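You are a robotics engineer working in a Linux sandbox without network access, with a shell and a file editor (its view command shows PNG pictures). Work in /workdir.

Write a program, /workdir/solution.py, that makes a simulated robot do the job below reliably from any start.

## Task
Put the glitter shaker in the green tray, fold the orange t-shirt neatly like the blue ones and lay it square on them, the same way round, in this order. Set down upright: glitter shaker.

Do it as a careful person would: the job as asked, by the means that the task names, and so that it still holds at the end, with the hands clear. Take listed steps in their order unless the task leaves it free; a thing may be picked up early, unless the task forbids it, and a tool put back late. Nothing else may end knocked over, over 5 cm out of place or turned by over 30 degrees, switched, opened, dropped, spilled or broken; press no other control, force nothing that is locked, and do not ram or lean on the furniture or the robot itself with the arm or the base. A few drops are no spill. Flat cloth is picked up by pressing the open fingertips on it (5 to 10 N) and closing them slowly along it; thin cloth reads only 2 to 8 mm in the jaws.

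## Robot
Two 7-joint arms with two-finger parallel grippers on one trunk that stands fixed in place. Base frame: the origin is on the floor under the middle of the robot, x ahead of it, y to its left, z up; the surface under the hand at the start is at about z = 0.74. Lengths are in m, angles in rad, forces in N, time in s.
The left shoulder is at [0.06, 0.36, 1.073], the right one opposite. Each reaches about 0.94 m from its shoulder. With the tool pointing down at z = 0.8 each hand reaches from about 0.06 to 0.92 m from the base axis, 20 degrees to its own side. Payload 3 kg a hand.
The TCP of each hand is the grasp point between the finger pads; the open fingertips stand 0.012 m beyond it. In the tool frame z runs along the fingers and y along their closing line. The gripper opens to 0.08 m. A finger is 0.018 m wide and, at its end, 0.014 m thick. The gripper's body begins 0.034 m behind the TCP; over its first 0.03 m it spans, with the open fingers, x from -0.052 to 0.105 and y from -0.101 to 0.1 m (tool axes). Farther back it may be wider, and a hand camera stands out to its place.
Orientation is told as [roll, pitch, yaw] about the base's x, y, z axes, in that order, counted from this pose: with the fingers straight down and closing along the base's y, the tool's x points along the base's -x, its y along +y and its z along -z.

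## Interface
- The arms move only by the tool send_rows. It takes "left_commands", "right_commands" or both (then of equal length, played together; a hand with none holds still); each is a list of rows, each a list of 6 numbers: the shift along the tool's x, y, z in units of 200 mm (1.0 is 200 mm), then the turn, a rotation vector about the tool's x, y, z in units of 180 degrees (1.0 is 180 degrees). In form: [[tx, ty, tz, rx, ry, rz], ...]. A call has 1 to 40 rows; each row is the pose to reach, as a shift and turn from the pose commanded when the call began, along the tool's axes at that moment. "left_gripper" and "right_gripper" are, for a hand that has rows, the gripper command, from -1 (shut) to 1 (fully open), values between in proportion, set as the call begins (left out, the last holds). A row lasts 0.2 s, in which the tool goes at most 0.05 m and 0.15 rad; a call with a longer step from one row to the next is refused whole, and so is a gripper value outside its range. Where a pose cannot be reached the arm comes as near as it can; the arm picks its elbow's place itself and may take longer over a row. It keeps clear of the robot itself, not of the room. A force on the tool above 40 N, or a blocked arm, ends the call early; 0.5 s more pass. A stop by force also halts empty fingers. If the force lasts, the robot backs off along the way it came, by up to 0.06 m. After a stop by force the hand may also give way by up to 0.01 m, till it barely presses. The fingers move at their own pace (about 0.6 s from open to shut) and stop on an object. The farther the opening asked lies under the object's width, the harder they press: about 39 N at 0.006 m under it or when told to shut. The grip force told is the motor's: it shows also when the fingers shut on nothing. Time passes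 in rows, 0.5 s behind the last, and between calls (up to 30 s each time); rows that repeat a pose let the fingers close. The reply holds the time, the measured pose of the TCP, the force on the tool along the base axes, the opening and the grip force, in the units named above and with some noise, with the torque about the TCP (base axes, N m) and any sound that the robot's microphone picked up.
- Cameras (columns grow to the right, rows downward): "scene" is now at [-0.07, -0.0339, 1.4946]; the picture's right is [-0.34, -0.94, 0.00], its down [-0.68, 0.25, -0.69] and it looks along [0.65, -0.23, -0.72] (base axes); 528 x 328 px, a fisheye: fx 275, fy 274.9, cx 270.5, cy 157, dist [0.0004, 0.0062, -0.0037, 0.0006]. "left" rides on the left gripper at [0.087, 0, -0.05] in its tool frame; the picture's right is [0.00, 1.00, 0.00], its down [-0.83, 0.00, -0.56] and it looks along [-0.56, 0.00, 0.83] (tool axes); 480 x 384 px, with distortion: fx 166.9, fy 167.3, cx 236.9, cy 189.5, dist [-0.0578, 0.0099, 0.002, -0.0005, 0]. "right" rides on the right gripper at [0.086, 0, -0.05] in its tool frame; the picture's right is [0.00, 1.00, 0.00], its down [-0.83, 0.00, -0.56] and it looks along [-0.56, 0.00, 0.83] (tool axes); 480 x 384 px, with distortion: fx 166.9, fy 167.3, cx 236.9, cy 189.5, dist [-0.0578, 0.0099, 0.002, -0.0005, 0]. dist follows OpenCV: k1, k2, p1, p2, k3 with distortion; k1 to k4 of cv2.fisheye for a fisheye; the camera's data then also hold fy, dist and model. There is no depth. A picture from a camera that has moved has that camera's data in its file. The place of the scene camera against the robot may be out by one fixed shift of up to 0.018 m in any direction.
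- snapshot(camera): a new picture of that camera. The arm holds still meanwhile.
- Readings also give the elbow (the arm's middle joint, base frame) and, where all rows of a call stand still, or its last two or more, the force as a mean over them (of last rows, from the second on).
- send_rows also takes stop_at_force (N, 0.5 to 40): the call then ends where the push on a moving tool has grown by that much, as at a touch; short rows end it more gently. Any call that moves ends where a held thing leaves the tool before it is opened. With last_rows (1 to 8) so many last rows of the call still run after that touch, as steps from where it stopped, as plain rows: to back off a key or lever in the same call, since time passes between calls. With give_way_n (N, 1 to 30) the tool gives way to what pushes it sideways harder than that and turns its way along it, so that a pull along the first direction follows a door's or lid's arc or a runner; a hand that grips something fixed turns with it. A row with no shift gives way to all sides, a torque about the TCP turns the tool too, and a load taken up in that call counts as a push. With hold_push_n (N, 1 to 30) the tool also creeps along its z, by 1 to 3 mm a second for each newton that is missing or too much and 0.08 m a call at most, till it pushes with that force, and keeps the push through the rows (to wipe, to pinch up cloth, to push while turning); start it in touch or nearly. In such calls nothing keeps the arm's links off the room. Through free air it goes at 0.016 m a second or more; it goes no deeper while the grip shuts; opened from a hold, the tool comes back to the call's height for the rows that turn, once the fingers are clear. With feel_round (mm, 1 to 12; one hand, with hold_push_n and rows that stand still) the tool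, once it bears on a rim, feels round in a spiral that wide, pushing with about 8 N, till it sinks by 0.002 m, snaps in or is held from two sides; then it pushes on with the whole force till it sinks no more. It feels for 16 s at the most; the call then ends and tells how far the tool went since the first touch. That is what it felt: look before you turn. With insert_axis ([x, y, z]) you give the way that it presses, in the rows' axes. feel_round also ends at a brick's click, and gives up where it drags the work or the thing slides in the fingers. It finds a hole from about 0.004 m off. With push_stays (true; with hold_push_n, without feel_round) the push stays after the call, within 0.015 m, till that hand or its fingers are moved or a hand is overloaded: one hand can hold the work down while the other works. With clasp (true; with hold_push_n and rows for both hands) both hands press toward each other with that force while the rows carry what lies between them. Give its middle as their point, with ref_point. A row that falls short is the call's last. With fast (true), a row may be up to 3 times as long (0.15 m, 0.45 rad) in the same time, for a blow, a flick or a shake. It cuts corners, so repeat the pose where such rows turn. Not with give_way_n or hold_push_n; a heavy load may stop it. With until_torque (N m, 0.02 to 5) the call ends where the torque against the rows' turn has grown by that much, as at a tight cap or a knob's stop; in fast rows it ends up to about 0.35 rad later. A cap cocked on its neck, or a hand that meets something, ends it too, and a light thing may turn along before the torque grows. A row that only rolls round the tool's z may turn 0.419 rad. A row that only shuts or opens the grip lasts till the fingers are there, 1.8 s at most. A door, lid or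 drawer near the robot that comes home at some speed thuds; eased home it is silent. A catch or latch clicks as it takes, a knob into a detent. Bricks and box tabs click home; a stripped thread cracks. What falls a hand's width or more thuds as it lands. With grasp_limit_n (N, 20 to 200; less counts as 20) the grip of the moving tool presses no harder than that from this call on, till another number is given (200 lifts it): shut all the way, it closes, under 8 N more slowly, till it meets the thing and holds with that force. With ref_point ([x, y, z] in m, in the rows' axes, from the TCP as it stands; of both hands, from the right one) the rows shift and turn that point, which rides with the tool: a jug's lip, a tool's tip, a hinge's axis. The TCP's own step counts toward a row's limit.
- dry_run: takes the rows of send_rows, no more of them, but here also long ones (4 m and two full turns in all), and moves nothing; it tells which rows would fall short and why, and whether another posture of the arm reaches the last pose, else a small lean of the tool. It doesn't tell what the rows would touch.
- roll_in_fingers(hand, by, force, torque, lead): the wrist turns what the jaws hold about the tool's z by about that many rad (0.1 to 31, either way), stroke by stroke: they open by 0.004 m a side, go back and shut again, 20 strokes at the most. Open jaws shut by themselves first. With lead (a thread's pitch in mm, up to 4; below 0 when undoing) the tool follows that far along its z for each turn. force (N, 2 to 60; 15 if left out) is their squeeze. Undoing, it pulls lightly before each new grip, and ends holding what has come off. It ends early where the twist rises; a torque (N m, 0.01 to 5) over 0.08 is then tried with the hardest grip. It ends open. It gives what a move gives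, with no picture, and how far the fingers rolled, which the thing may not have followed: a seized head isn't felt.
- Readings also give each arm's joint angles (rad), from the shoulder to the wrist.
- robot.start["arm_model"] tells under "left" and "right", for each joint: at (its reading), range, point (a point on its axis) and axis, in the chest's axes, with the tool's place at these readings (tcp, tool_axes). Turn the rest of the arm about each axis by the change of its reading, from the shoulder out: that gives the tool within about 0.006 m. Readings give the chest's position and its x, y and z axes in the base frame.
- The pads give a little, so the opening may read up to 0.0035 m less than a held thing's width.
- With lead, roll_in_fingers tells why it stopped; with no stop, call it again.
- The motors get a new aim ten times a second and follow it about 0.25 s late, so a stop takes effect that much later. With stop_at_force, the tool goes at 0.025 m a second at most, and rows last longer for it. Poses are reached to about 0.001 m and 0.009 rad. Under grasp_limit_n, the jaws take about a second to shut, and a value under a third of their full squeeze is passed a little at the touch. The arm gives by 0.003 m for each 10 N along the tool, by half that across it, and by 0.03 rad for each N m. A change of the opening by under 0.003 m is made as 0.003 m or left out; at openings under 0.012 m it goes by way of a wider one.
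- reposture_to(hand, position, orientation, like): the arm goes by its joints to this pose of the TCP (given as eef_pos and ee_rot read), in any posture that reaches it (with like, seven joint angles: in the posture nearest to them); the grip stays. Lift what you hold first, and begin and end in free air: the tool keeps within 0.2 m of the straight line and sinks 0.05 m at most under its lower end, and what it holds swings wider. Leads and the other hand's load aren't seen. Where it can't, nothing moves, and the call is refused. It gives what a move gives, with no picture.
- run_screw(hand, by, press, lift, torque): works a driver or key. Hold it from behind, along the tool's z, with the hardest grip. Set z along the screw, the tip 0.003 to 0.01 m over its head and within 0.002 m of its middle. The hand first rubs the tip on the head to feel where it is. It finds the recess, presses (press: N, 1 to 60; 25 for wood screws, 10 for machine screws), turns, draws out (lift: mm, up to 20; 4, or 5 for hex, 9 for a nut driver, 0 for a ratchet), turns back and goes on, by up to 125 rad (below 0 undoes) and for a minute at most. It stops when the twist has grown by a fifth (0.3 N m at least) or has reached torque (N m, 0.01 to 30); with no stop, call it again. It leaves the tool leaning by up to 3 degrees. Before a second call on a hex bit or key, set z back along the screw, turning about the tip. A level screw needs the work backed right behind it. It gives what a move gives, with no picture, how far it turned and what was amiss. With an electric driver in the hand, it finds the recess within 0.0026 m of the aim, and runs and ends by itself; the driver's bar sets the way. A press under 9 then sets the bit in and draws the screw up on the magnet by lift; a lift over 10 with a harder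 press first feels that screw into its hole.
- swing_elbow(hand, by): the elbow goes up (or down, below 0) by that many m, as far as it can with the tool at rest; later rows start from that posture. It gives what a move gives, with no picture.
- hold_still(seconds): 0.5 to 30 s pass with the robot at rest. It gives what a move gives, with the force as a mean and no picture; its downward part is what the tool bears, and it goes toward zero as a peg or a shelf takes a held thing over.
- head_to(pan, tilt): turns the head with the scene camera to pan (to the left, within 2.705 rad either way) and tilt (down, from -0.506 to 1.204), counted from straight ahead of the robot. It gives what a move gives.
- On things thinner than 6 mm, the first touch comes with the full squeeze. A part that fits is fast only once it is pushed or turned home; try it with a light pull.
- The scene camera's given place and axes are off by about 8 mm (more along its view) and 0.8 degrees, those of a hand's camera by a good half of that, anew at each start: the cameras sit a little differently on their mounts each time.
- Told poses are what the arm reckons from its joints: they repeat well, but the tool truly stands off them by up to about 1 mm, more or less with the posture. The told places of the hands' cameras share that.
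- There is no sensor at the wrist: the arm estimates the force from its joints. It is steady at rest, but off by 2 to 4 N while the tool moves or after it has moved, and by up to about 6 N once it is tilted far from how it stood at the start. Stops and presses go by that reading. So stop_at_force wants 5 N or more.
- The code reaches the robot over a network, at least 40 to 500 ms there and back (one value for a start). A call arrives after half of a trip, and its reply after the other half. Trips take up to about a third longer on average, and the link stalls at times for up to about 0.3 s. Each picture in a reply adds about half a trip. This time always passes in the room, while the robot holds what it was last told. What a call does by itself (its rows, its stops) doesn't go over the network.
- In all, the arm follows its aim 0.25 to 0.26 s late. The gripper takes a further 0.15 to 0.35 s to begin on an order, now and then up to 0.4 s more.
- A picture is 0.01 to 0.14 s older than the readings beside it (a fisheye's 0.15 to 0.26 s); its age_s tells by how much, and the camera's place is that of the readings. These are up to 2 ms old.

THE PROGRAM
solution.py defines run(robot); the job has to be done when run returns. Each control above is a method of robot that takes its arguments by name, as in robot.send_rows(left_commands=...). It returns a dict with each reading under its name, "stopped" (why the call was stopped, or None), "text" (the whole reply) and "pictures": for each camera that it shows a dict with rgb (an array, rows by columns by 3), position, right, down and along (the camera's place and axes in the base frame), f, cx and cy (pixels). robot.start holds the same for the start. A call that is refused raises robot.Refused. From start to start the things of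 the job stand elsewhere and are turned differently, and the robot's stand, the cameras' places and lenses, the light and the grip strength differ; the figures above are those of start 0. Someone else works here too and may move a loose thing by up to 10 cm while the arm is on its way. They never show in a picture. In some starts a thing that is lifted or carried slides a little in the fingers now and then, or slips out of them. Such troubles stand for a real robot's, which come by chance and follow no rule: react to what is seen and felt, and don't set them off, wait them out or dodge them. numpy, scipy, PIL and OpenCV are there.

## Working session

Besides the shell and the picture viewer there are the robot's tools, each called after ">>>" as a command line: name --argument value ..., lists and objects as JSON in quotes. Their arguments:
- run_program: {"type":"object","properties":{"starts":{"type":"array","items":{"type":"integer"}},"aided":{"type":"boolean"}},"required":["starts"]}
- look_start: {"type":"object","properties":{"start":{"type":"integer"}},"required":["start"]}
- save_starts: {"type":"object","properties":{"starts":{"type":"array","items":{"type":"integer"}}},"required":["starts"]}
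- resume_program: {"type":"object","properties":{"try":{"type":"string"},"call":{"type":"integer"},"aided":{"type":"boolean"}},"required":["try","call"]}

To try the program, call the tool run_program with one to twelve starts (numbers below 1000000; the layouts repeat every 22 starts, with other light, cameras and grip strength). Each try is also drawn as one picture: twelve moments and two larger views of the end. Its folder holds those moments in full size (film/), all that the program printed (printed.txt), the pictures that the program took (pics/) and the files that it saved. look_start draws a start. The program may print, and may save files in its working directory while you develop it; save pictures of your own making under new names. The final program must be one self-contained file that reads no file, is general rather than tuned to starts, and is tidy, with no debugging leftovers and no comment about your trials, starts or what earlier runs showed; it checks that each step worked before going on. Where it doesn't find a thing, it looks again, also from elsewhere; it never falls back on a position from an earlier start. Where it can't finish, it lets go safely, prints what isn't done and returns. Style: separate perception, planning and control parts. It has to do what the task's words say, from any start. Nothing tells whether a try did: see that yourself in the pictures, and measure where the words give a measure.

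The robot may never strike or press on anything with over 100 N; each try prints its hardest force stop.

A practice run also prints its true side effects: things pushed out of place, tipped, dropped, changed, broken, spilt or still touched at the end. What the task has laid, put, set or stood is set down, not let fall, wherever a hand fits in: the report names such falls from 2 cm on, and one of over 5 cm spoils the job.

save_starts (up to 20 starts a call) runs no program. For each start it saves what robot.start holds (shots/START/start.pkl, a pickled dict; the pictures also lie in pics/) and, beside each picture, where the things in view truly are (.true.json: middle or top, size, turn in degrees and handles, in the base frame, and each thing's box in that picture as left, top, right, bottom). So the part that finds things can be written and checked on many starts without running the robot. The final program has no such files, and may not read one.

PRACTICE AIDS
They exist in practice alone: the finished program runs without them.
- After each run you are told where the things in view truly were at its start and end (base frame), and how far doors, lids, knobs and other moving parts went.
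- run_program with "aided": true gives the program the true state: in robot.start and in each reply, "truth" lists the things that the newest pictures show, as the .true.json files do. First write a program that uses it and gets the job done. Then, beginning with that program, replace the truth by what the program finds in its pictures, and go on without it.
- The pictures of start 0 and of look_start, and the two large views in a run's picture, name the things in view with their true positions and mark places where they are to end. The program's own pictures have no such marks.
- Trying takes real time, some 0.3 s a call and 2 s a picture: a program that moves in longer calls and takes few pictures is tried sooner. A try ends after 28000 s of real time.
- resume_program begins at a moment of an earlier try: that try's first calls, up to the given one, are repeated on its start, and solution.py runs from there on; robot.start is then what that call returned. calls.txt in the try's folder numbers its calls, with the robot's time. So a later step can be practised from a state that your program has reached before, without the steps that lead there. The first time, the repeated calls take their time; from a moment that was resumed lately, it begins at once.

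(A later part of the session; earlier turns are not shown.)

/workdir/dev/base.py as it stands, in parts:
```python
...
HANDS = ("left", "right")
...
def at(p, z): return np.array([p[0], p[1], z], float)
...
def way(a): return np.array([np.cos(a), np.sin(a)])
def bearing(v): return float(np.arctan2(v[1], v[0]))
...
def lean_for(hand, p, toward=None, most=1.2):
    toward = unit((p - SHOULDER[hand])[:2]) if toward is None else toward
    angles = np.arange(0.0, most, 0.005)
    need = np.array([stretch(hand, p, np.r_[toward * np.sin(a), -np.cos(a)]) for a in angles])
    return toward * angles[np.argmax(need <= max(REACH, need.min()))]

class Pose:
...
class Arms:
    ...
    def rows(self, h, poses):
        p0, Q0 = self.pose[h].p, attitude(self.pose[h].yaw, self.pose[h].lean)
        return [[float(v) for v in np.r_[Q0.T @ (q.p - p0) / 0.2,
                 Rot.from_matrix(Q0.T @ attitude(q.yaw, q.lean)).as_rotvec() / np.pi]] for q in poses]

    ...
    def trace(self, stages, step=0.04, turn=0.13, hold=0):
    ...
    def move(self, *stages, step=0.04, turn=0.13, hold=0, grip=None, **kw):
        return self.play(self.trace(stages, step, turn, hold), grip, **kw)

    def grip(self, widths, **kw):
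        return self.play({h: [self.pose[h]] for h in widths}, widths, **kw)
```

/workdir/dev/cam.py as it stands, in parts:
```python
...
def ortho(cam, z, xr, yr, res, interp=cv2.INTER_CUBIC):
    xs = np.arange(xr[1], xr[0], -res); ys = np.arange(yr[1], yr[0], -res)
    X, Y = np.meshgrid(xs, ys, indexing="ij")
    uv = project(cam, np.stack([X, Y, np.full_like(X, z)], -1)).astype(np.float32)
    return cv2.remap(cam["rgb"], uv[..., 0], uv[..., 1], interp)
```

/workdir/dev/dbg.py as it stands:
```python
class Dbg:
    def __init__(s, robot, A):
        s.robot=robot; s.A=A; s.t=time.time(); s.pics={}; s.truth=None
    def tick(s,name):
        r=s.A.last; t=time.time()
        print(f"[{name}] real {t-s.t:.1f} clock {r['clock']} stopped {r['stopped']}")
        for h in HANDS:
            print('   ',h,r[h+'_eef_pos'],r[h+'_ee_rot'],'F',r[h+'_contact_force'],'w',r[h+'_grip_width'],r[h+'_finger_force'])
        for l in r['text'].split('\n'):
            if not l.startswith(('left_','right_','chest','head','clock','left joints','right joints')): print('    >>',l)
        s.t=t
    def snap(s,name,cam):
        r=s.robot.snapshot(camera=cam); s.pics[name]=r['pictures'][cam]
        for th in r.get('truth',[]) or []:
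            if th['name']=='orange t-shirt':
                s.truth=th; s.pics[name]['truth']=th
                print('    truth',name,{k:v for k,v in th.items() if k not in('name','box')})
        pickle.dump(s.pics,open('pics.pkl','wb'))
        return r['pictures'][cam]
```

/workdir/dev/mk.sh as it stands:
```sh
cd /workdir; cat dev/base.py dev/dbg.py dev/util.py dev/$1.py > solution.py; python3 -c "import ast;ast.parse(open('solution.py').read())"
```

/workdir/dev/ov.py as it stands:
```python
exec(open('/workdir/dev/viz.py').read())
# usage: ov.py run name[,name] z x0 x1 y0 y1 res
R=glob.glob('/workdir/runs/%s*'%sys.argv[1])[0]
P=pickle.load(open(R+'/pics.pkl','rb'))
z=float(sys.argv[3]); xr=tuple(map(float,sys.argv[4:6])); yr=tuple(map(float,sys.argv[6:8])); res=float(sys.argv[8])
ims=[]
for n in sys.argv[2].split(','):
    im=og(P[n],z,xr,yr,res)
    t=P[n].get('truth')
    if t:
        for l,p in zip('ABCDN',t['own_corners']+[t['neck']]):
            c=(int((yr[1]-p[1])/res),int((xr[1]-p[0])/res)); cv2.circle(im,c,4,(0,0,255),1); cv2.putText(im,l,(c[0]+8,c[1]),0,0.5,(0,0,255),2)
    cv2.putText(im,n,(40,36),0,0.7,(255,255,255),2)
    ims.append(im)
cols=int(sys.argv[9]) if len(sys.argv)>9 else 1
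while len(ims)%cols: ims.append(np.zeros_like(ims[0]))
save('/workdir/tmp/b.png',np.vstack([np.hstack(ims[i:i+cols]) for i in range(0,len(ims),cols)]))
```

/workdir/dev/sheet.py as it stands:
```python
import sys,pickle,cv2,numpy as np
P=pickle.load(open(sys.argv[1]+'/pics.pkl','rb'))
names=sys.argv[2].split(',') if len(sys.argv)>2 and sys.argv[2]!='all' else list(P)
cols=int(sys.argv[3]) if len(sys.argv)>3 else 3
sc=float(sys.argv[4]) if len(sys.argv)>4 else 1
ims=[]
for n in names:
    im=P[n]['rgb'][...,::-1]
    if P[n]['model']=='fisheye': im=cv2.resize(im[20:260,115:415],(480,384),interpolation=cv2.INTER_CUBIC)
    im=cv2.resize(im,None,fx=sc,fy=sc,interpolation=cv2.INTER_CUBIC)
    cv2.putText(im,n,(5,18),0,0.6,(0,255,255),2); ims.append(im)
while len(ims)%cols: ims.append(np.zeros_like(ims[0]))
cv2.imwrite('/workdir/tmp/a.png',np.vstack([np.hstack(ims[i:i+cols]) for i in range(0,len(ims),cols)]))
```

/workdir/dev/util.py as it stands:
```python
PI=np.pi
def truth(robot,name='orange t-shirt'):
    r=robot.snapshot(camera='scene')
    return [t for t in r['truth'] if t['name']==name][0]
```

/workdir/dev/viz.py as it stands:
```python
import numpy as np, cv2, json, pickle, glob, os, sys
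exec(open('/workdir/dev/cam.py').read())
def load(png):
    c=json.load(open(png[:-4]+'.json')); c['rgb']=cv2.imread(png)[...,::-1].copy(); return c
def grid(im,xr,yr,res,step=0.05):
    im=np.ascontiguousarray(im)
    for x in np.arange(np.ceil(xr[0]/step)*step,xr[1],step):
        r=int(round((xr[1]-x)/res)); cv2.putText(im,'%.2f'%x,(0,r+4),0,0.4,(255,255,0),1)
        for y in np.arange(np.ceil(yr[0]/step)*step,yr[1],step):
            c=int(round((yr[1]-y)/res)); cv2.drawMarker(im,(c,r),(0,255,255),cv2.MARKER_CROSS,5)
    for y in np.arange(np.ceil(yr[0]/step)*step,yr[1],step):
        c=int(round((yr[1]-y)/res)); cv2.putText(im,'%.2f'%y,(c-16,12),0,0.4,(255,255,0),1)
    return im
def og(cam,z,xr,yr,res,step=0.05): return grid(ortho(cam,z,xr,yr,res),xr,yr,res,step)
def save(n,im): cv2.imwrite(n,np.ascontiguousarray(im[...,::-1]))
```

```bash
cd /workdir; cat > tmp/lay.py <<'E'
import json,glob,numpy as np
for s in range(22):
    T={}
    blue=[]
    for f in sorted(glob.glob('shots/%d/pics/*.true.json'%s)):
        th=json.load(open(f))['things']
        b=[t for t in th if t['name']=='folded blue t-shirt']
        if len(b)>len(blue): blue=b
        for t in th: T[t['name']]=t
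    blue=sorted(blue,key=lambda t:-t['centre'][2])
    p=blue[0] if blue else None
    tr=T['small tray']; sh=T['glitter shaker']; o=T['orange t-shirt']
    print(s,'pile',(p['centre'][:2],p['yaw'],p['size'],len(blue)) if p else None,'tray',tr['centre'][:2],tr['yaw'],'shk',sh['centre'][:2],'shirt',o['centre'][:2])
E
python3 tmp/lay.py
python3 - <<'E'
exec(open('/workdir/dev/viz.py').read())
ims=[]
for s in range(24):
    c=load('/workdir/shots/%d/pics/000_scene.png'%s)
    im=ortho(c,0.74,(0.35,1.2),(-0.9,0.65),0.005)
    im=np.ascontiguousarray(im)
    for x in (0.5,0.6,1.0): cv2.line(im,(0,int((1.2-x)/0.005)),(8,int((1.2-x)/0.005)),(255,255,0),1)
    for y in (0.4,0,-0.4): cv2.line(im,(int((0.65-y)/0.005),0),(int((0.65-y)/0.005),8),(255,255,0),1)
    cv2.putText(im,str(s),(12,24),0,0.6,(255,255,0),2); ims.append(im)
save('/workdir/tmp/b.png',np.vstack([np.hstack(ims[i:i+4]) for i in range(0,24,4)]))
E
```

```text
0 pile None tray [0.74, 0.353] -93.0 shk [0.706, -0.282] shirt [0.704, 0.06]
1 pile ([0.697, -0.363], -82.0, [0.215, 0.244, 0.021], 2) tray [0.696, 0.459] -90.0 shk [0.626, -0.147] shirt [0.681, 0.139]
2 pile ([0.715, -0.383], -82.0, [0.215, 0.244, 0.021], 2) tray [0.816, 0.404] -93.0 shk [0.601, -0.095] shirt [0.703, 0.163]
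3 pile ([0.81, -0.46], -93.0, [0.215, 0.244, 0.021], 1) tray [0.706, 0.353] -100.0 shk [0.651, -0.239] shirt [0.744, 0.058]
4 pile ([0.77, -0.452], -61.0, [0.215, 0.244, 0.021], 2) tray [0.773, 0.347] -77.0 shk [0.614, -0.151] shirt [0.79, 0.103]
5 pile ([0.832, -0.44], -86.0, [0.215, 0.244, 0.021], 2) tray [0.716, 0.352] -115.0 shk [0.62, -0.21] shirt [0.713, 0.041]
6 pile None tray [0.736, 0.392] -91.0 shk [0.662, -0.22] shirt [0.785, 0.103]
7 pile ([0.714, -0.446], -91.0, [0.215, 0.244, 0.021], 2) tray [0.749, 0.37] -69.0 shk [0.628, -0.2] shirt [0.815, 0.041]
8 pile ([0.677, -0.481], -78.0, [0.215, 0.244, 0.021], 2) tray [0.737, 0.363] -104.0 shk [0.596, -0.227] shirt [0.788, 0.057]
9 pile ([0.768, -0.55], -63.0, [0.215, 0.244, 0.021], 1) tray [0.691, 0.269] -60.0 shk [0.795, -0.336] shirt [0.772, -0.007]
10 pile None tray [0.616, 0.283] -90.0 shk [0.734, -0.351] shirt [0.725, -0.001]
11 pile ([0.676, -0.474], -82.0, [0.215, 0.244, 0.021], 2) tray [0.789, 0.354] -108.0 shk [0.636, -0.3] shirt [0.71, 0.067]
12 pile ([0.769, -0.462], -97.0, [0.215, 0.244, 0.021], 2) tray [0.719, 0.327] -82.0 shk [0.647, -0.236] shirt [0.766, 0.045]
13 pile ([0.748, -0.5], -102.0, [0.215, 0.244, 0.021], 2) tray [0.758, 0.342] -78.0 shk [0.63, -0.32] shirt [0.726, 0.051]
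14 pile ([0.78, -0.501], -89.0, [0.215, 0.244, 0.021], 1) tray [0.68, 0.333] -52.0 shk [0.788, -0.342] shirt [0.808, 0.06]
15 pile None tray [0.793, 0.328] -62.0 shk [0.67, -0.227] shirt [0.76, 0.047]
16 pile None tray [0.792, 0.428] -126.0 shk [0.596, -0.2] shirt [0.759, 0.162]
17 pile ([0.757, -0.425], -104.0, [0.215, 0.244, 0.021], 2) tray [0.652, 0.351] -92.0 shk [0.695, -0.235] shirt [0.754, 0.089]
18 pile ([0.684, -0.468], -96.0, [0.215, 0.244, 0.021], 2) tray [0.743, 0.315] -118.0 shk [0.729, -0.305] shirt [0.704, 0.048]
19 pile ([0.737, -0.477], -113.0, [0.215, 0.244, 0.021], 2) tray [0.773, 0.348] -77.0 shk [0.66, -0.283] shirt [0.781, 0.059]
20 pile None tray [0.761, 0.285] -55.0 shk [0.631, -0.247] shirt [0.688, 0.012]
21 pile ([0.786, -0.478], -91.0, [0.215, 0.244, 0.021], 2) tray [0.818, 0.237] -81.0 shk [0.656, -0.312] shirt [0.74, -0.038]
```

View /workdir/tmp/b.png

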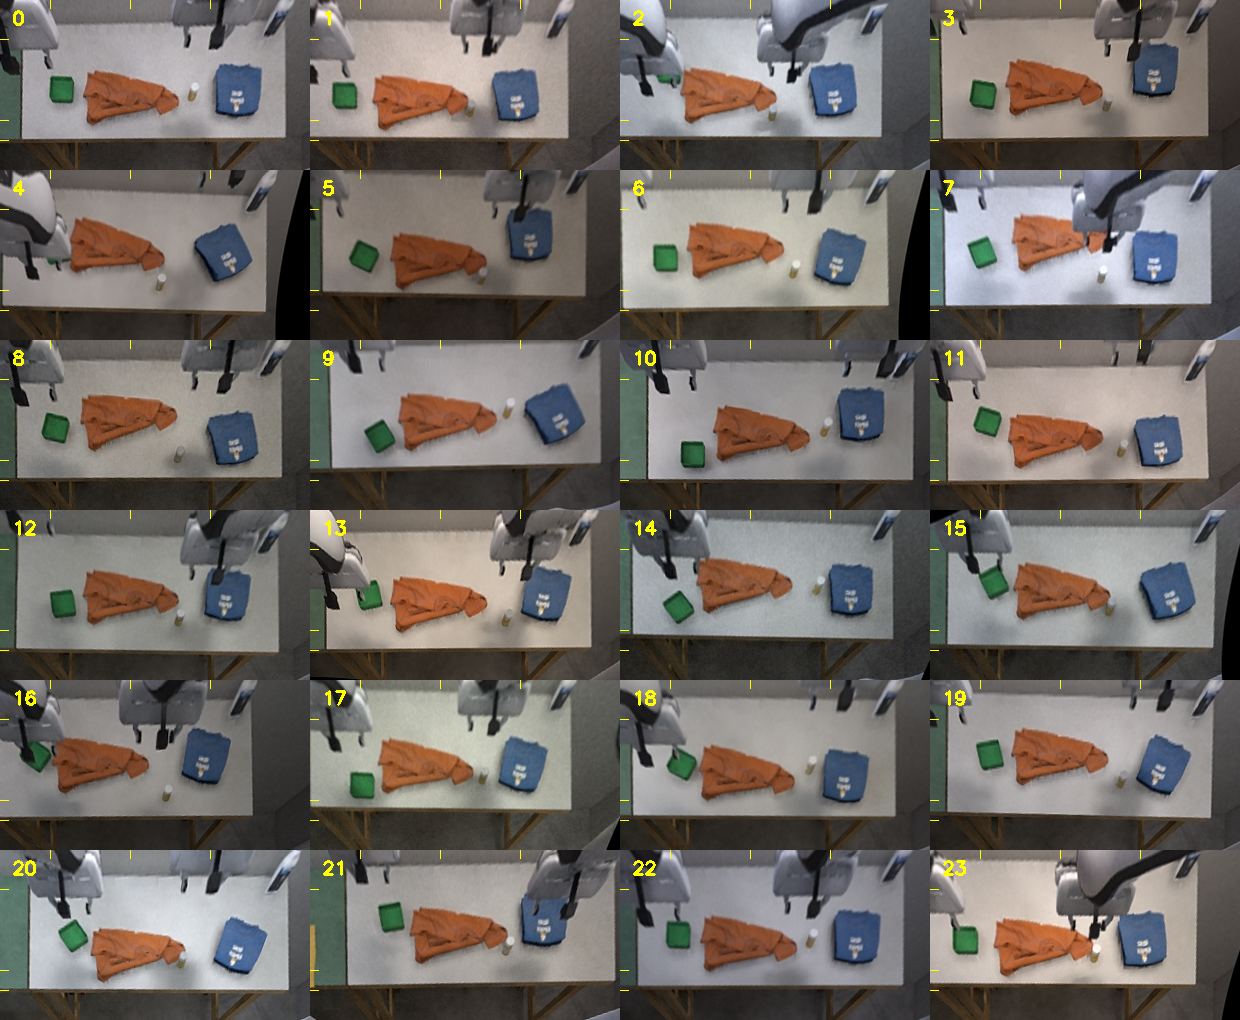

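```bash
cd /workdir; python3 dev/ov.py 013 l5 0.743 0.46 0.92 -0.32 0.32 0.0006 1; grep 'truth' runs/013_start0/printed.txt | tail -1 | cut -c1-450; cat runs/011_start0/calls.txt | tail -22 | tr '\n' ';'
```

```text
    truth s5 {'centre': [0.635, 0.016, 0.747], 'corners': [[0.54, 0.231, 0.75], [0.512, -0.251, 0.749], [0.776, -0.19, 0.745], [0.868, 0.113, 0.746]], 'top_z': 0.777, 'own_corners': [[0.767, -0.196, 0.743], [0.524, -0.241, 0.753], [0.656, 0.129, 0.777], [0.856, 0.115, 0.748]], 'lies_open': 0.69, 'neck': [0.607, 0.222, 0.742]}
26 48.2 s send_rows;27 49.4 s send_rows;28 53.3 s send_rows;29 53.4 s snapshot;30 53.5 s snapshot;31 55.5 s send_rows;32 55.6 s snapshot;33 61.2 s send_rows;34 61.2 s snapshot;35 65.3 s send_rows;36 65.3 s snapshot;37 68.0 s send_rows;38 68.1 s snapshot;39 72.2 s send_rows;40 72.3 s snapshot;41 72.4 s snapshot;42 72.5 s snapshot;43 74.9 s send_rows;44 81.2 s send_rows;45 85.0 s send_rows;46 85.1 s snapshot;47 85.2 s snapshot;
```

View /workdir/tmp/b.png

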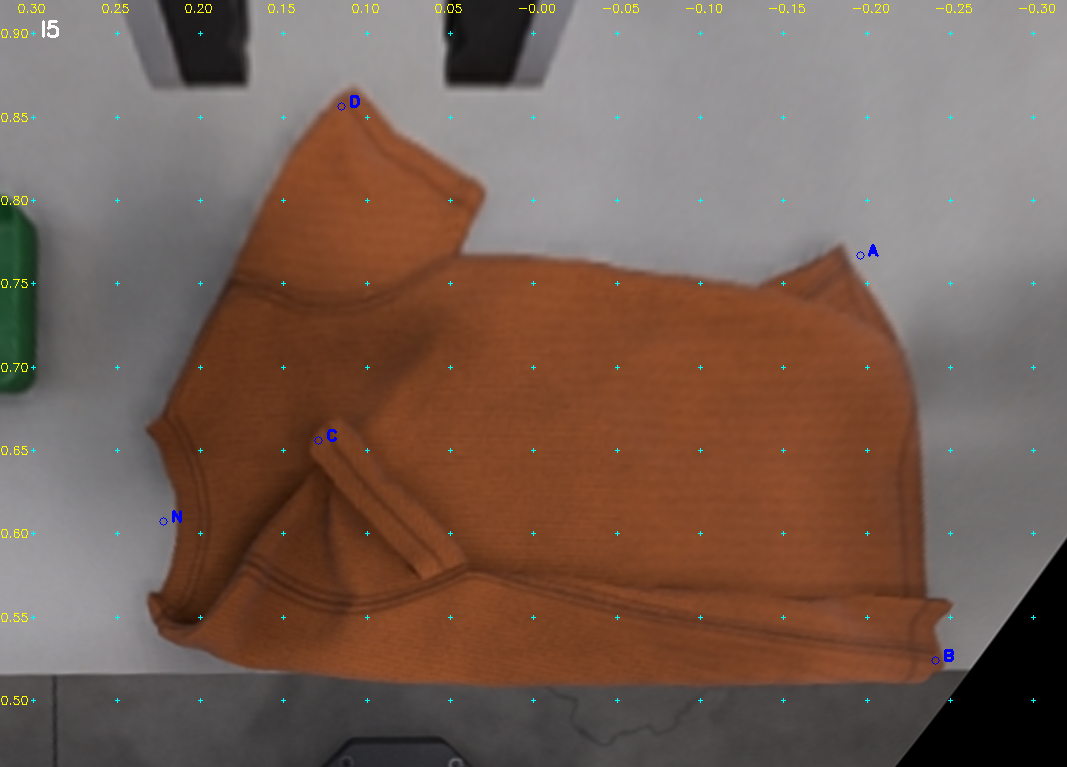

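```bash
cd /workdir; cat > dev/e13.py <<'E'
def run(robot):
    A = Arms(robot); D=Dbg(robot,A)
    GH=np.array([0.385,0.255]); GB=np.array([0.012,0.158]); GC=np.array([0.338,0.235])
    span=np.linalg.norm(GH-GB); a0=np.arctan2(GH[1]-GB[1],GH[0]-GB[0])
    def hang(tau,x=0.72,z=1.30,**k):
        a=a0-tau
        return dict(left=Pose([x,0.17,z],-PI/2),right=Pose([x,0.17-span*np.cos(a),z-span*np.sin(a)],PI/2),**k)
    F=dict(O=np.array([0.635,-0.235]),eu=np.array([0.,1.]))
    def flat(q): eu=F['eu']; return F['O']+eu*q[0]+np.array([-eu[1],eu[0]])*q[1]
    def roll(tau,d,dz=0,b=0,**k):
        n=np.array([-np.sin(tau),np.cos(tau)])
        out={}
        for h,G,yaw in (('left',GH+(GC-GH)*b,-PI/2),('right',GB+b*np.array([0,-0.015]),PI/2)):
            hh=(G-np.array([0.235,d]))@n
            out[h]=Pose(at(flat(G-n*hh),0.745+hh+dz),yaw)
        return dict(out,**k)
    T=np.radians(10)
    A.move(hang(np.radians(22),step=0.03),roll(T,-0.27,0.05,step=0.035,hold=2)); D.tick('start')
    A.move(roll(T,-0.22,0.03),roll(T,-0.05),roll(T/2,0.05,0,0.5),roll(0,0.1,0,1),
           dict(left=Pose(at(flat([0.338,0.20]),0.81),-PI/2),right=Pose(at(flat([0.012,0.135]),0.775),PI/2)),step=0.04)
    D.tick('laid'); D.snap('s4','scene'); D.snap('l4','left')
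    t=D.truth; N=np.array(t['neck'][:2]); Bc=A.pose['right'].p[:2]
    d=N-Bc; a=bearing(d)+np.arctan2(0.135,0.445); F['eu']=way(a); F['O']=N-0.457*F['eu']
    print('frame',F,np.linalg.norm(d))
    W=0.108
    def arc(s,G,sg,zend=0.768):
        r=abs(G[1])-W
        return at(flat([G[0],sg*(W+r*np.cos(s)+0.008*s/3)]),max(0.757+r*np.sin(s)*0.8,zend))
    G1=dict(left=GC,right=np.array([0.012,0.14])); Y=dict(left=-PI/2,right=PI/2)
    A.move(*[{h:Pose(arc(s,G1[h],1),Y[h]) for h in HANDS} for s in (1.0,1.5,2.0,2.5,3.0)],step=0.03); D.tick('fold')
    A.grip({'left':0.02,'right':0.02}); D.snap('l5','left'); D.snap('r5','right')
    ev=np.r_[flat([0,1])-flat([0,0]),0]
    look=dict(left=Pose([0.66,0.12,1.0],0,[-0.1,0]),right=Pose([0.66,-0.25,1.0],0))
    A.move({h:Pose(A.pose[h].p-ev*0.04,Y[h]) for h in HANDS},{h:Pose(A.pose[h].p-ev*0.05+[0,0,0.08],Y[h]) for h in HANDS},look,step=0.04); D.tick('look')
    D.snap('l6','left'); D.snap('r6','right')
E
bash dev/mk.sh e13
```

```text
(no output)
```

>>> resume_program --try "011_start0" --call 35 --aided true

```text
start 0: the program ran to its end; ended at 88 s after 11 calls; force stops 0; side effects: none; picture: runs/017_start0/film.png
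truly, at the start (base frame, m): glitter shaker middle [0.706, -0.282, 0.766], turned 119.0 degrees; green tray top [0.74, 0.353, 0.744], turned -93.0 degrees; orange t-shirt middle [0.704, 0.06, 0.75], its own corners (two of the hem, then the upper outer ends) [[0.644, 0.157, 0.767], [0.622, 0.117, 0.742], [0.71, 0.245, 0.758], [0.664, -0.209, 0.741]], the middle of its top edge [0.67, -0.019, 0.772], 42% lying open; small tray middle [0.74, 0.353, 0.752], turned -93.0 degrees
truly, at the end (base frame, m): glitter shaker middle [0.746, 0.376, 0.77], turned 120.0 degrees; green tray top [0.741, 0.361, 0.744], turned -91.0 degrees; orange t-shirt middle [0.653, -0.022, 0.747], its own corners (two of the hem, then the upper outer ends) [[0.791, -0.218, 0.744], [0.513, -0.279, 0.748], [0.692, 0.029, 0.759], [0.87, 0.099, 0.748]], the middle of its top edge [0.643, 0.14, 0.772], 68% lying open; folded blue t-shirt middle [0.719, -0.49, 0.771], turned -92.0 degrees; folded blue t-shirt middle [0.728, -0.501, 0.75], turned -95.0 degrees; small tray middle [0.741, 0.361, 0.752], turned -91.0 degrees
{'centre': [0.649, 0.016, 0.747], 'corners': [[0.876, 0.152, 0.748], [0.437, 0.111, 0.797], [0.501, -0.237, 0.761], [0.81, -0.187, 0.746]], 'top_z': 0.814, 'own_corners': [[0.801, -0.193, 0.744], [0.514, -0.234, 0.746], [0.437, 0.103, 0.81], [0.896, 0.125, 0.748]], 'lies_open': 0.79, 'neck': [0.67, 0.16, 0.76]}
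    truth l4 {'centre': [0.649, 0.016, 0.747], 'corners': [[0.876, 0.152, 0.748], [0.436, 0.11, 0.798], [0.501, -0.237, 0.761], [0.81, -0.187, 0.746]], 'top_z': 0.815, 'own_corners': [[0.801, -0.193, 0.744], [0.514, -0.234, 0.746], [0.437, 0.102, 0.811], [0.896, 0.125, 0.748]], 'lies_open': 0.79, 'neck': [0.67, 0.16, 0.76]}
frame {'O': array([ 0.61384294, -0.29353653]), 'eu': array([0.12288196, 0.99242129])} 0.4190334115556897
[fold] real 22.9 clock 78.5 stopped None
    left [0.6669, 0.0408, 0.7701] [0.002, 0.0, -1.571] F [0.2, 0.1, -0.4] w 0.0023 38.8
    right [0.5327, -0.2711, 0.7681] [0.002, -0.002, 1.569] F [-0.6, -0.8, 1.3] w 0.0025 12.2
    truth l5 {'centre': [0.653, -0.022, 0.747], 'corners': [[0.66, 0.201, 0.746], [0.511, -0.28, 0.744], [0.732, -0.262, 0.747], [0.881, 0.097, 0.746]], 'top_z': 0.775, 'own_corners': [[0.791, -0.218, 0.744], [0.511, -0.28, 0.744], [0.673, 0.041, 0.775], [0.87, 0.099, 0.748]], 'lies_open': 0.68, 'neck': [0.643, 0.14, 0.772]}
    truth r5 {'centre': [0.653, -0.022, 0.747], 'corners': [[0.66, 0.201, 0.746], [0.511, -0.28, 0.744], [0.732, -0.262, 0.747], [0.881, 0.097, 0.746]], 'top_z': 0.775, 'own_corners': [[0.791, -0.218, 0.744], [0.511, -0.28, 0.744], [0.673, 0.041, 0.775], [0.87, 0.099, 0.748]], 'lies_open': 0.68, 'neck': [0.643, 0.14, 0.772]}
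[look] real 32.8 clock 88.3 stopped None
    left [0.6601, 0.1201, 0.9992] [0.0, 0.094, 0.003] F [-0.4, -0.6, -1.0] w 0.0203 0.0
    right [0.6611, -0.2498, 1.0002] [0.002, -0.003, -0.003] F [-0.5, -1.2, 0.5] w 0.0196 0.0
    truth l6 {'centre': [0.653, -0.022, 0.747], 'corners': [[0.66, 0.201, 0.746], [0.513, -0.279, 0.748], [0.732, -0.262, 0.747], [0.881, 0.097, 0.746]], 'top_z': 0.774, 'own_corners': [[0.791, -0.218, 0.744], [0.513, -0.279, 0.748], [0.692, 0.029, 0.759], [0.87, 0.099, 0.748]], 'lies_open': 0.68, 'neck': [0.643, 0.14, 0.772]}
    truth r6 {'centre': [0.653, -0.022, 0.747], 'corners': [[0.66, 0.201, 0.746], [0.513, -0.279, 0.748], [0.732, -0.262, 0.747], [0.881, 0.097, 0.746]], 'top_z': 0.774, 'own_corners': [[0.791, -0.218, 0.744], [0.513, -0.279, 0.748], [0.692, 0.029, 0.759], [0.87, 0.099, 0.748]], 'lies_open': 0.68, 'neck': [0.643, 0.14, 0.772]}
```

```bash
cd /workdir; python3 dev/sheet.py runs/017_start0 all 3
```

```text
(no output)
```

View /workdir/tmp/a.png

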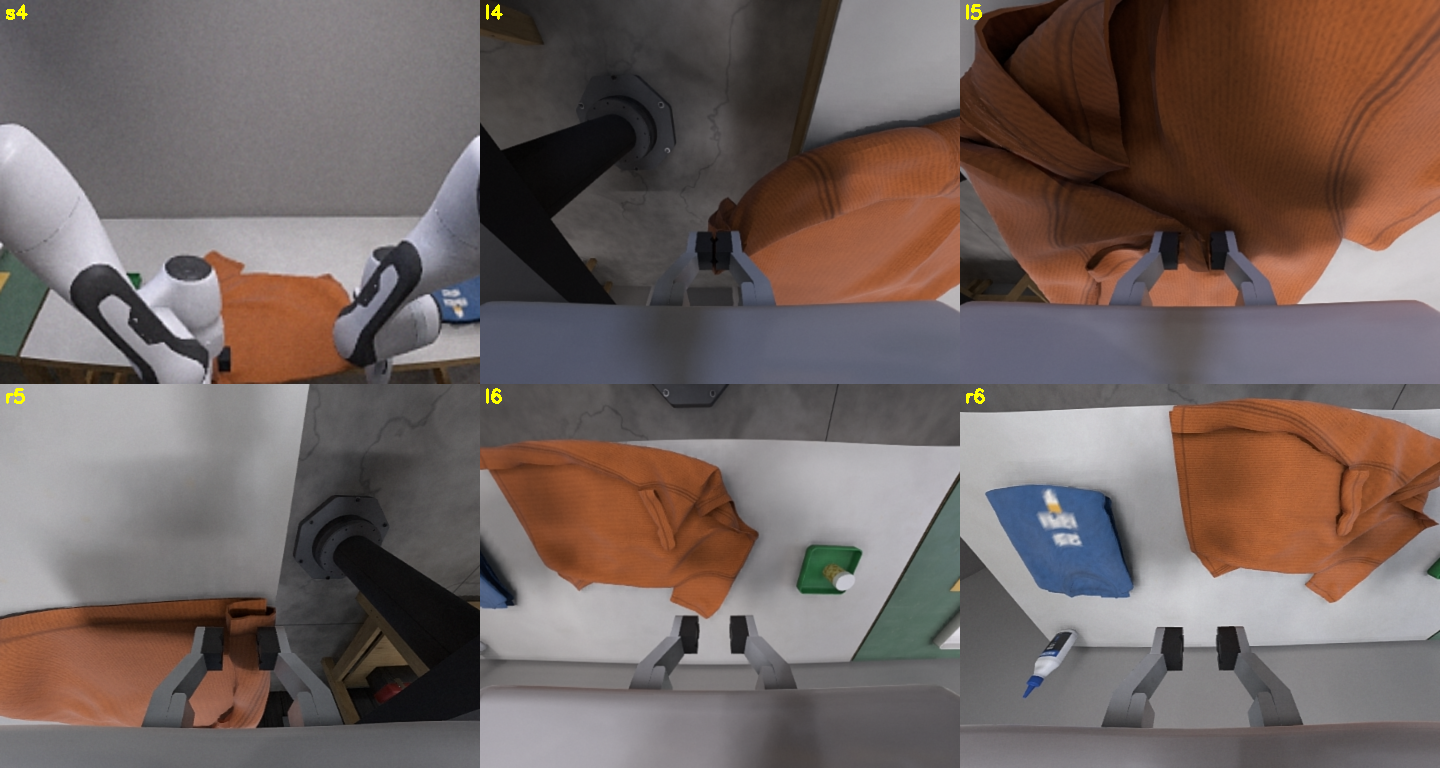

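```bash
cd /workdir; python3 -c "
import pickle;print(list(pickle.load(open('runs/011_start0/pics.pkl','rb'))))"; grep truth runs/011_start0/printed.txt | head -3 | cut -c1-420; python3 dev/sheet.py runs/011_start0 s0,r1,s1,s3,s4,r3 3; python3 dev/ov.py 011 r1 0.745 0.45 1.0 -0.4 0.35 0.0008 1
```

```text
['s0', 'r1', 's1', 'r2', 'r3', 's3', 's4', 's5', 'l5', 'r5', 'l8', 's8']
    truth s0 {'centre': [0.754, -0.071, 0.762], 'corners': [[0.861, 0.196, 0.82], [0.51, 0.097, 0.748], [0.53, -0.254, 0.745], [0.862, -0.311, 0.818]], 'top_z': 0.839, 'own_corners': [[0.53, -0.254, 0.745], [0.512, 0.088, 0.742], [0.86, 0.189, 0.833], [0.859, -0.296, 0.82]], 'lies_open': 0.75, 'neck': [0.809, -0.079, 0.746]}
    truth r1 {'centre': [0.758, -0.067, 0.752], 'corners': [[0.861, 0.197, 0.82], [0.51, 0.097, 0.748], [0.535, -0.255, 0.745], [0.9, -0.303, 0.744]], 'top_z': 0.839, 'own_corners': [[0.535, -0.255, 0.745], [0.512, 0.088, 0.742], [0.859, 0.189, 0.833], [0.885, -0.292, 0.745]], 'lies_open': 0.76, 'neck': [0.809, -0.073, 0.746]}
    truth s1 {'centre': [0.758, -0.067, 0.752], 'corners': [[0.861, 0.197, 0.82], [0.51, 0.097, 0.748], [0.535, -0.255, 0.745], [0.9, -0.303, 0.744]], 'top_z': 0.839, 'own_corners': [[0.535, -0.255, 0.745], [0.512, 0.088, 0.742], [0.859, 0.189, 0.833], [0.885, -0.292, 0.745]], 'lies_open': 0.76, 'neck': [0.809, -0.073, 0.746]}
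```

View /workdir/tmp/a.png

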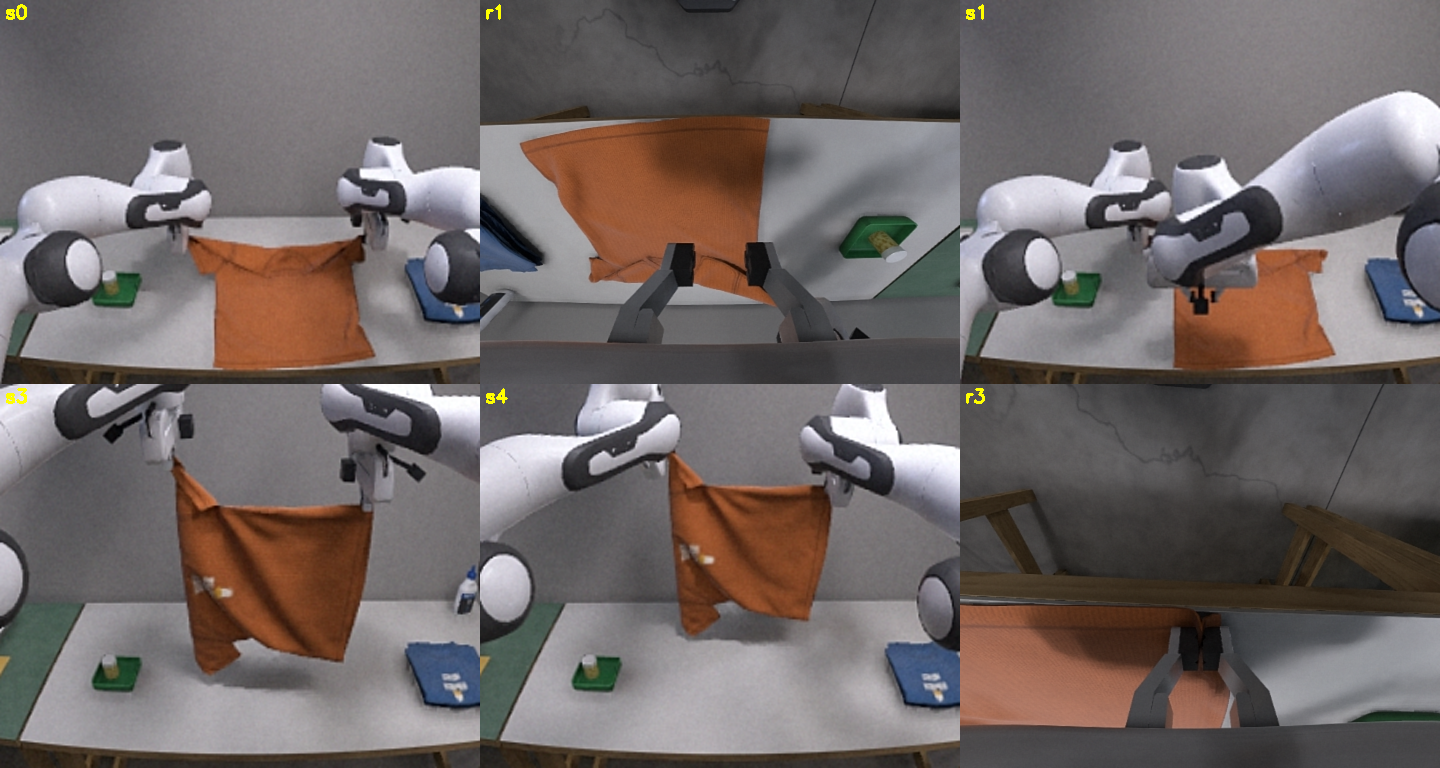

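```bash
cd /workdir; cat > dev/e14.py <<'E'
def run(robot):
    A = Arms(robot); D=Dbg(robot,A)
    cd=np.radians(20)
    L=np.array([0.868,0.108])-0.017*way(cd)+np.array([0,-0.004]); R=np.array([0.772,-0.184])-0.014*way(np.radians(0))+np.array([0,-0.002])
    yl=cd-PI/2
    ll=lean_for('left',at(L,0.753),toward=way(yl)); print(ll)
    A.move(dict(left=Pose(at(L,0.80),yl,ll),right=Pose(at(R,0.80),PI/2)),step=0.048,grip={'left':0.03,'right':0.026})
    A.move(dict(left=Pose(at(L,0.754),yl,ll),right=Pose(at(R,0.7525),PI/2)),step=0.02); D.tick('touch')
    A.grip({'left':0,'right':0}); D.tick('shut')
    D.snap('l1','left'); D.snap('r1','right')
    xc=0.725
    def over(s,**k):
        out={}
        for h,G,yaw in (('left',np.array([0.84,0.105]),yl+(-PI/2-yl)*min(1,s)),('right',np.array([0.765,-0.222]),PI/2)):
            r=G[0]-xc
            out[h]=Pose([xc+r*np.cos(s)+0.008*s/3,G[1],max(0.757+r*np.sin(s)*0.8,0.768)],yaw)
        return dict(out,**k)
    A.move(*[over(s) for s in (0.4,1.0,1.5,2.0,2.5,3.0)],step=0.03); D.tick('fold')
    A.grip({'left':0.02,'right':0.02})
    look=dict(left=Pose([0.66,0.12,1.0],0,[-0.1,0]),right=Pose([0.66,-0.25,1.0],0))
    A.move({h:Pose(A.pose[h].p+[-0.04,0,0],A.pose[h].yaw) for h in HANDS},{h:Pose(A.pose[h].p+[-0.05,0,0.08],A.pose[h].yaw) for h in HANDS},look,step=0.04); D.tick('look')
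    D.snap('l5','left'); D.snap('r5','right')
    def dry(name,*stages):
        paths=A.trace(stages,step=0.1,turn=0.4)
        r=robot.dry_run(**{h+'_commands':A.rows(h,p) for h,p in paths.items()})
        print(name,len(paths['left']),r['text'][:260].replace('\n',' | '))
    for y in (0.0,-0.1,-0.2):
      for ln in (0.15,0.3):
        dry((y,ln),dict(left=Pose([0.71,0.19,0.85],-PI,[0,0])),
            dict(left=Pose([0.71,0.19,0.757],-PI,[0,0]),right=Pose([0.53,0.19,0.757],0,[ln,0])),
            dict(left=Pose([0.71,y,0.77],-PI,lean_for('left',np.array([0.71,y,0.77]),np.array([0,-1.0]))),right=Pose([0.53,y,0.77],0,[ln,0])))
E
bash dev/mk.sh e14
```

```text
(no output)
```

>>> resume_program --try "013_start0" --call 45 --aided true

```text
start 0: the program ran to its end; ended at 110 s after 16 calls; force stops 0; side effects: none; picture: runs/018_start0/film.png
truly, at the start (base frame, m): glitter shaker middle [0.706, -0.282, 0.766], turned 119.0 degrees; green tray top [0.74, 0.353, 0.744], turned -93.0 degrees; orange t-shirt middle [0.704, 0.06, 0.75], its own corners (two of the hem, then the upper outer ends) [[0.644, 0.157, 0.767], [0.622, 0.117, 0.742], [0.71, 0.245, 0.758], [0.664, -0.209, 0.741]], the middle of its top edge [0.67, -0.019, 0.772], 42% lying open; small tray middle [0.74, 0.353, 0.752], turned -93.0 degrees
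truly, at the end (base frame, m): glitter shaker middle [0.746, 0.376, 0.77], turned 120.0 degrees; green tray top [0.741, 0.361, 0.744], turned -91.0 degrees; orange t-shirt middle [0.618, 0.013, 0.748], its own corners (two of the hem, then the upper outer ends) [[0.695, -0.231, 0.762], [0.525, -0.24, 0.752], [0.658, 0.124, 0.76], [0.594, 0.127, 0.765]], the middle of its top edge [0.614, 0.221, 0.742], 55% lying open; folded blue t-shirt middle [0.719, -0.49, 0.771], turned -92.0 degrees; folded blue t-shirt middle [0.728, -0.501, 0.75], turned -95.0 degrees; small tray middle [0.741, 0.361, 0.752], turned -91.0 degrees
n_corners': [[0.758, -0.195, 0.742], [0.527, -0.24, 0.752], [0.663, 0.126, 0.775], [0.853, 0.114, 0.749]], 'lies_open': 0.69, 'neck': [0.612, 0.221, 0.742]}
[fold] real 25.8 clock 99.3 stopped None
    left [0.6191, 0.1051, 0.7692] [-0.004, -0.002, -1.572] F [0.4, -0.2, 0.9] w 0.0034 8.6
    right [0.6927, -0.2218, 0.7679] [0.003, 0.002, 1.572] F [0.9, -1.6, 2.2] w 0.0025 12.8
[look] real 34.7 clock 109.1 stopped None
    left [0.6601, 0.1205, 0.9987] [0.0, 0.106, 0.003] F [-1.5, -0.4, -1.4] w 0.0205 0.1
    right [0.6597, -0.2498, 1.0] [0.002, 0.004, 0.0] F [0.1, -1.4, -0.1] w 0.0203 0.0
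    truth l5 {'centre': [0.618, 0.013, 0.748], 'corners': [[0.721, 0.203, 0.749], [0.546, 0.231, 0.751], [0.512, -0.25, 0.748], [0.71, -0.238, 0.743]], 'top_z': 0.777, 'own_corners': [[0.695, -0.231, 0.762], [0.525, -0.24, 0.752], [0.658, 0.124, 0.76], [0.594, 0.127, 0.765]], 'lies_open': 0.55, 'neck': [0.614, 0.221, 0.742]}
    truth r5 {'centre': [0.618, 0.013, 0.748], 'corners': [[0.721, 0.203, 0.749], [0.546, 0.231, 0.751], [0.512, -0.25, 0.748], [0.71, -0.238, 0.743]], 'top_z': 0.777, 'own_corners': [[0.695, -0.231, 0.762], [0.525, -0.24, 0.752], [0.658, 0.124, 0.76], [0.594, 0.127, 0.765]], 'lies_open': 0.55, 'neck': [0.614, 0.221, 0.742]}
(0.0, 0.15) 16 left hand would fall short: row 15 (row 15: the arm would meet the other arm; short by 0.095 m and 0.0 rad; another posture of the arm reaches the last pose) | right hand would fall short: row 14 (row 14: the arm would meet the other arm; short by 0.043 m and 0.
(0.0, 0.3) 16 every row is in reach
(-0.1, 0.15) 17 left hand would fall short: row 15, 16, 17 (row 15: the arm would meet the other arm; short by 0.096 m and 6.231 rad; another posture of the arm reaches the last pose) | right hand would fall short: row 14 (row 14: the arm would meet the other arm; short by 0.04
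(-0.1, 0.3) 17 left hand would fall short: row 15, 16, 17 (row 15: the arm would meet the other arm; short by 0.014 m and 0.925 rad; another posture of the arm reaches the last pose)
(-0.2, 0.15) 18 left hand would fall short: row 15, 16, 17, 18 (row 15: the arm would meet the other arm; short by 0.097 m and 6.213 rad; another posture of the arm reaches the last pose) | right hand would fall short: row 14 (row 14: the arm would meet the other arm; short by 
(-0.2, 0.3) 18 left hand would fall short: row 15, 16, 17, 18 (row 15: joint 7 at its end (1 is at the shoulder); short by 0.012 m and 0.75 rad; another posture of the arm reaches the last pose)
```

```bash
cd /workdir; python3 dev/ov.py 018 l5 0.745 0.46 0.82 -0.32 0.32 0.0006 1; tail -12 runs/018_start0/calls.txt | tr '\n' ';'; head -12 runs/018_start0/printed.txt | cut -c1-200
```

```text
50 94.9 s snapshot;51 99.3 s send_rows;52 104.9 s send_rows;53 109.1 s send_rows;54 109.2 s snapshot;55 109.3 s snapshot;56 109.4 s dry_run;57 109.5 s dry_run;58 109.6 s dry_run;59 109.7 s dry_run;60 109.7 s dry_run;61 109.8 s dry_run;[ 0.19837168 -0.54502172]
[touch] real 6.9 clock 89.2 stopped None
    left [0.8523, 0.0973, 0.7571] [-0.005, -0.583, -1.217] F [-1.0, 2.7, 6.4] w 0.0304 0.3
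    right [0.7575, -0.1855, 0.7547] [0.004, 0.002, 1.573] F [-0.1, -0.9, 4.6] w 0.0255 0.2
[shut] real 27.3 clock 94.7 stopped None
    left [0.8523, 0.0975, 0.7572] [-0.003, -0.578, -1.213] F [-0.4, 1.5, 6.7] w 0.0036 8.8
    right [0.7579, -0.1851, 0.7546] [0.002, 0.002, 1.574] F [-0.3, -1.6, 6.6] w 0.0025 13.6
    truth l1 {'centre': [0.639, 0.016, 0.747], 'corners': [[0.545, 0.232, 0.75], [0.515, -0.25, 0.749], [0.757, -0.209, 0.745], [0.843, 0.144, 0.75]], 'top_z': 0.777, 'own_corners': [[0.758, -0.195, 0
    truth r1 {'centre': [0.639, 0.016, 0.747], 'corners': [[0.545, 0.232, 0.75], [0.515, -0.25, 0.749], [0.757, -0.209, 0.745], [0.843, 0.144, 0.75]], 'top_z': 0.777, 'own_corners': [[0.758, -0.195, 0
[fold] real 25.8 clock 99.3 stopped None
    left [0.6191, 0.1051, 0.7692] [-0.004, -0.002, -1.572] F [0.4, -0.2, 0.9] w 0.0034 8.6
    right [0.6927, -0.2218, 0.7679] [0.003, 0.002, 1.572] F [0.9, -1.6, 2.2] w 0.0025 12.8
```

View /workdir/tmp/b.png

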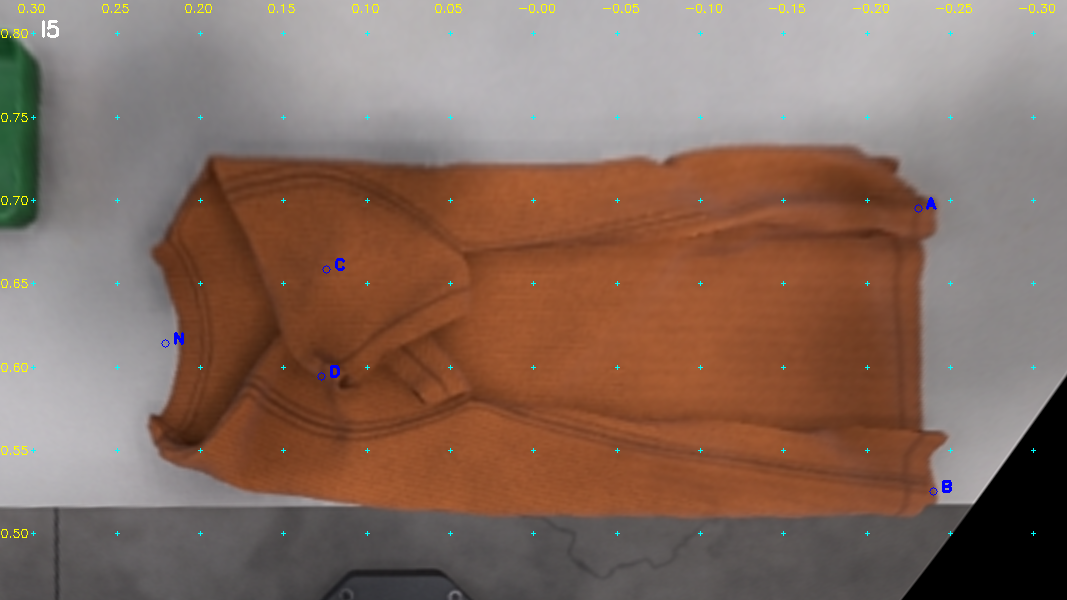

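```bash
cd /workdir; cat > dev/e15.py <<'E'
def run(robot):
    A = Arms(robot); D=Dbg(robot,A)
    L=np.array([0.711,0.188]); R=np.array([0.541,0.183]); lr=[0.3,0]; ll=[-0.1,0]
    A.move(dict(left=Pose(at(L,0.85),-PI,ll),right=Pose([0.5,-0.1,0.95],0,[0,0])),dict(right=Pose(at(R,0.85),0,lr)),step=0.048,grip={'left':0.036,'right':0.04})
    A.move(dict(left=Pose(at(L,0.7535),-PI,ll),right=Pose(at(R,0.7545),0,lr)),step=0.02); D.tick('touch')
    D.snap('l0','left'); D.snap('r0','right')
    A.grip({'left':0,'right':0}); D.tick('shut')
    D.snap('l1','left'); D.snap('r1','right')
    def two(y,z,ll=(0,0),lr=(0.3,0),dx=0.0,**k): return dict(left=Pose([L[0]+0.005,y,z],-PI,ll),right=Pose([R[0]-0.005,y,z],0,lr),**k)
    A.move(two(0.19,0.80,ll),two(0.27,0.87,ll),two(0.33,0.92,ll),step=0.03); D.tick('drag')
    D.snap('s2','scene'); D.snap('r2','right')
    t=D.truth; hy=(t['own_corners'][0][1]+t['own_corners'][1][1])/2; print('hem',hy)
    yc=hy+0.215; r=0.2
    A.move(*[two(yc+r*np.cos(s),0.755+r*np.sin(s)*0.85+0.012,(0.0,0)) for s in (1.3,1.8,2.3,2.7,3.0)],two(hy+0.02,0.778),step=0.03); D.tick('fold')
    D.snap('s3','scene'); D.snap('l3','left'); D.snap('r3','right')
    A.grip({'left':0.02,'right':0.02})
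    look=dict(left=Pose([0.66,0.12,1.0],0,[-0.1,0]))
    A.move(two(hy-0.02,0.778),two(hy-0.03,0.86),dict(right=Pose([0.55,-0.3,1.0],0)),look,step=0.04); D.tick('look')
    D.snap('l5','left'); D.snap('s5','scene')
E
bash dev/mk.sh e15
```

```text
(no output)
```

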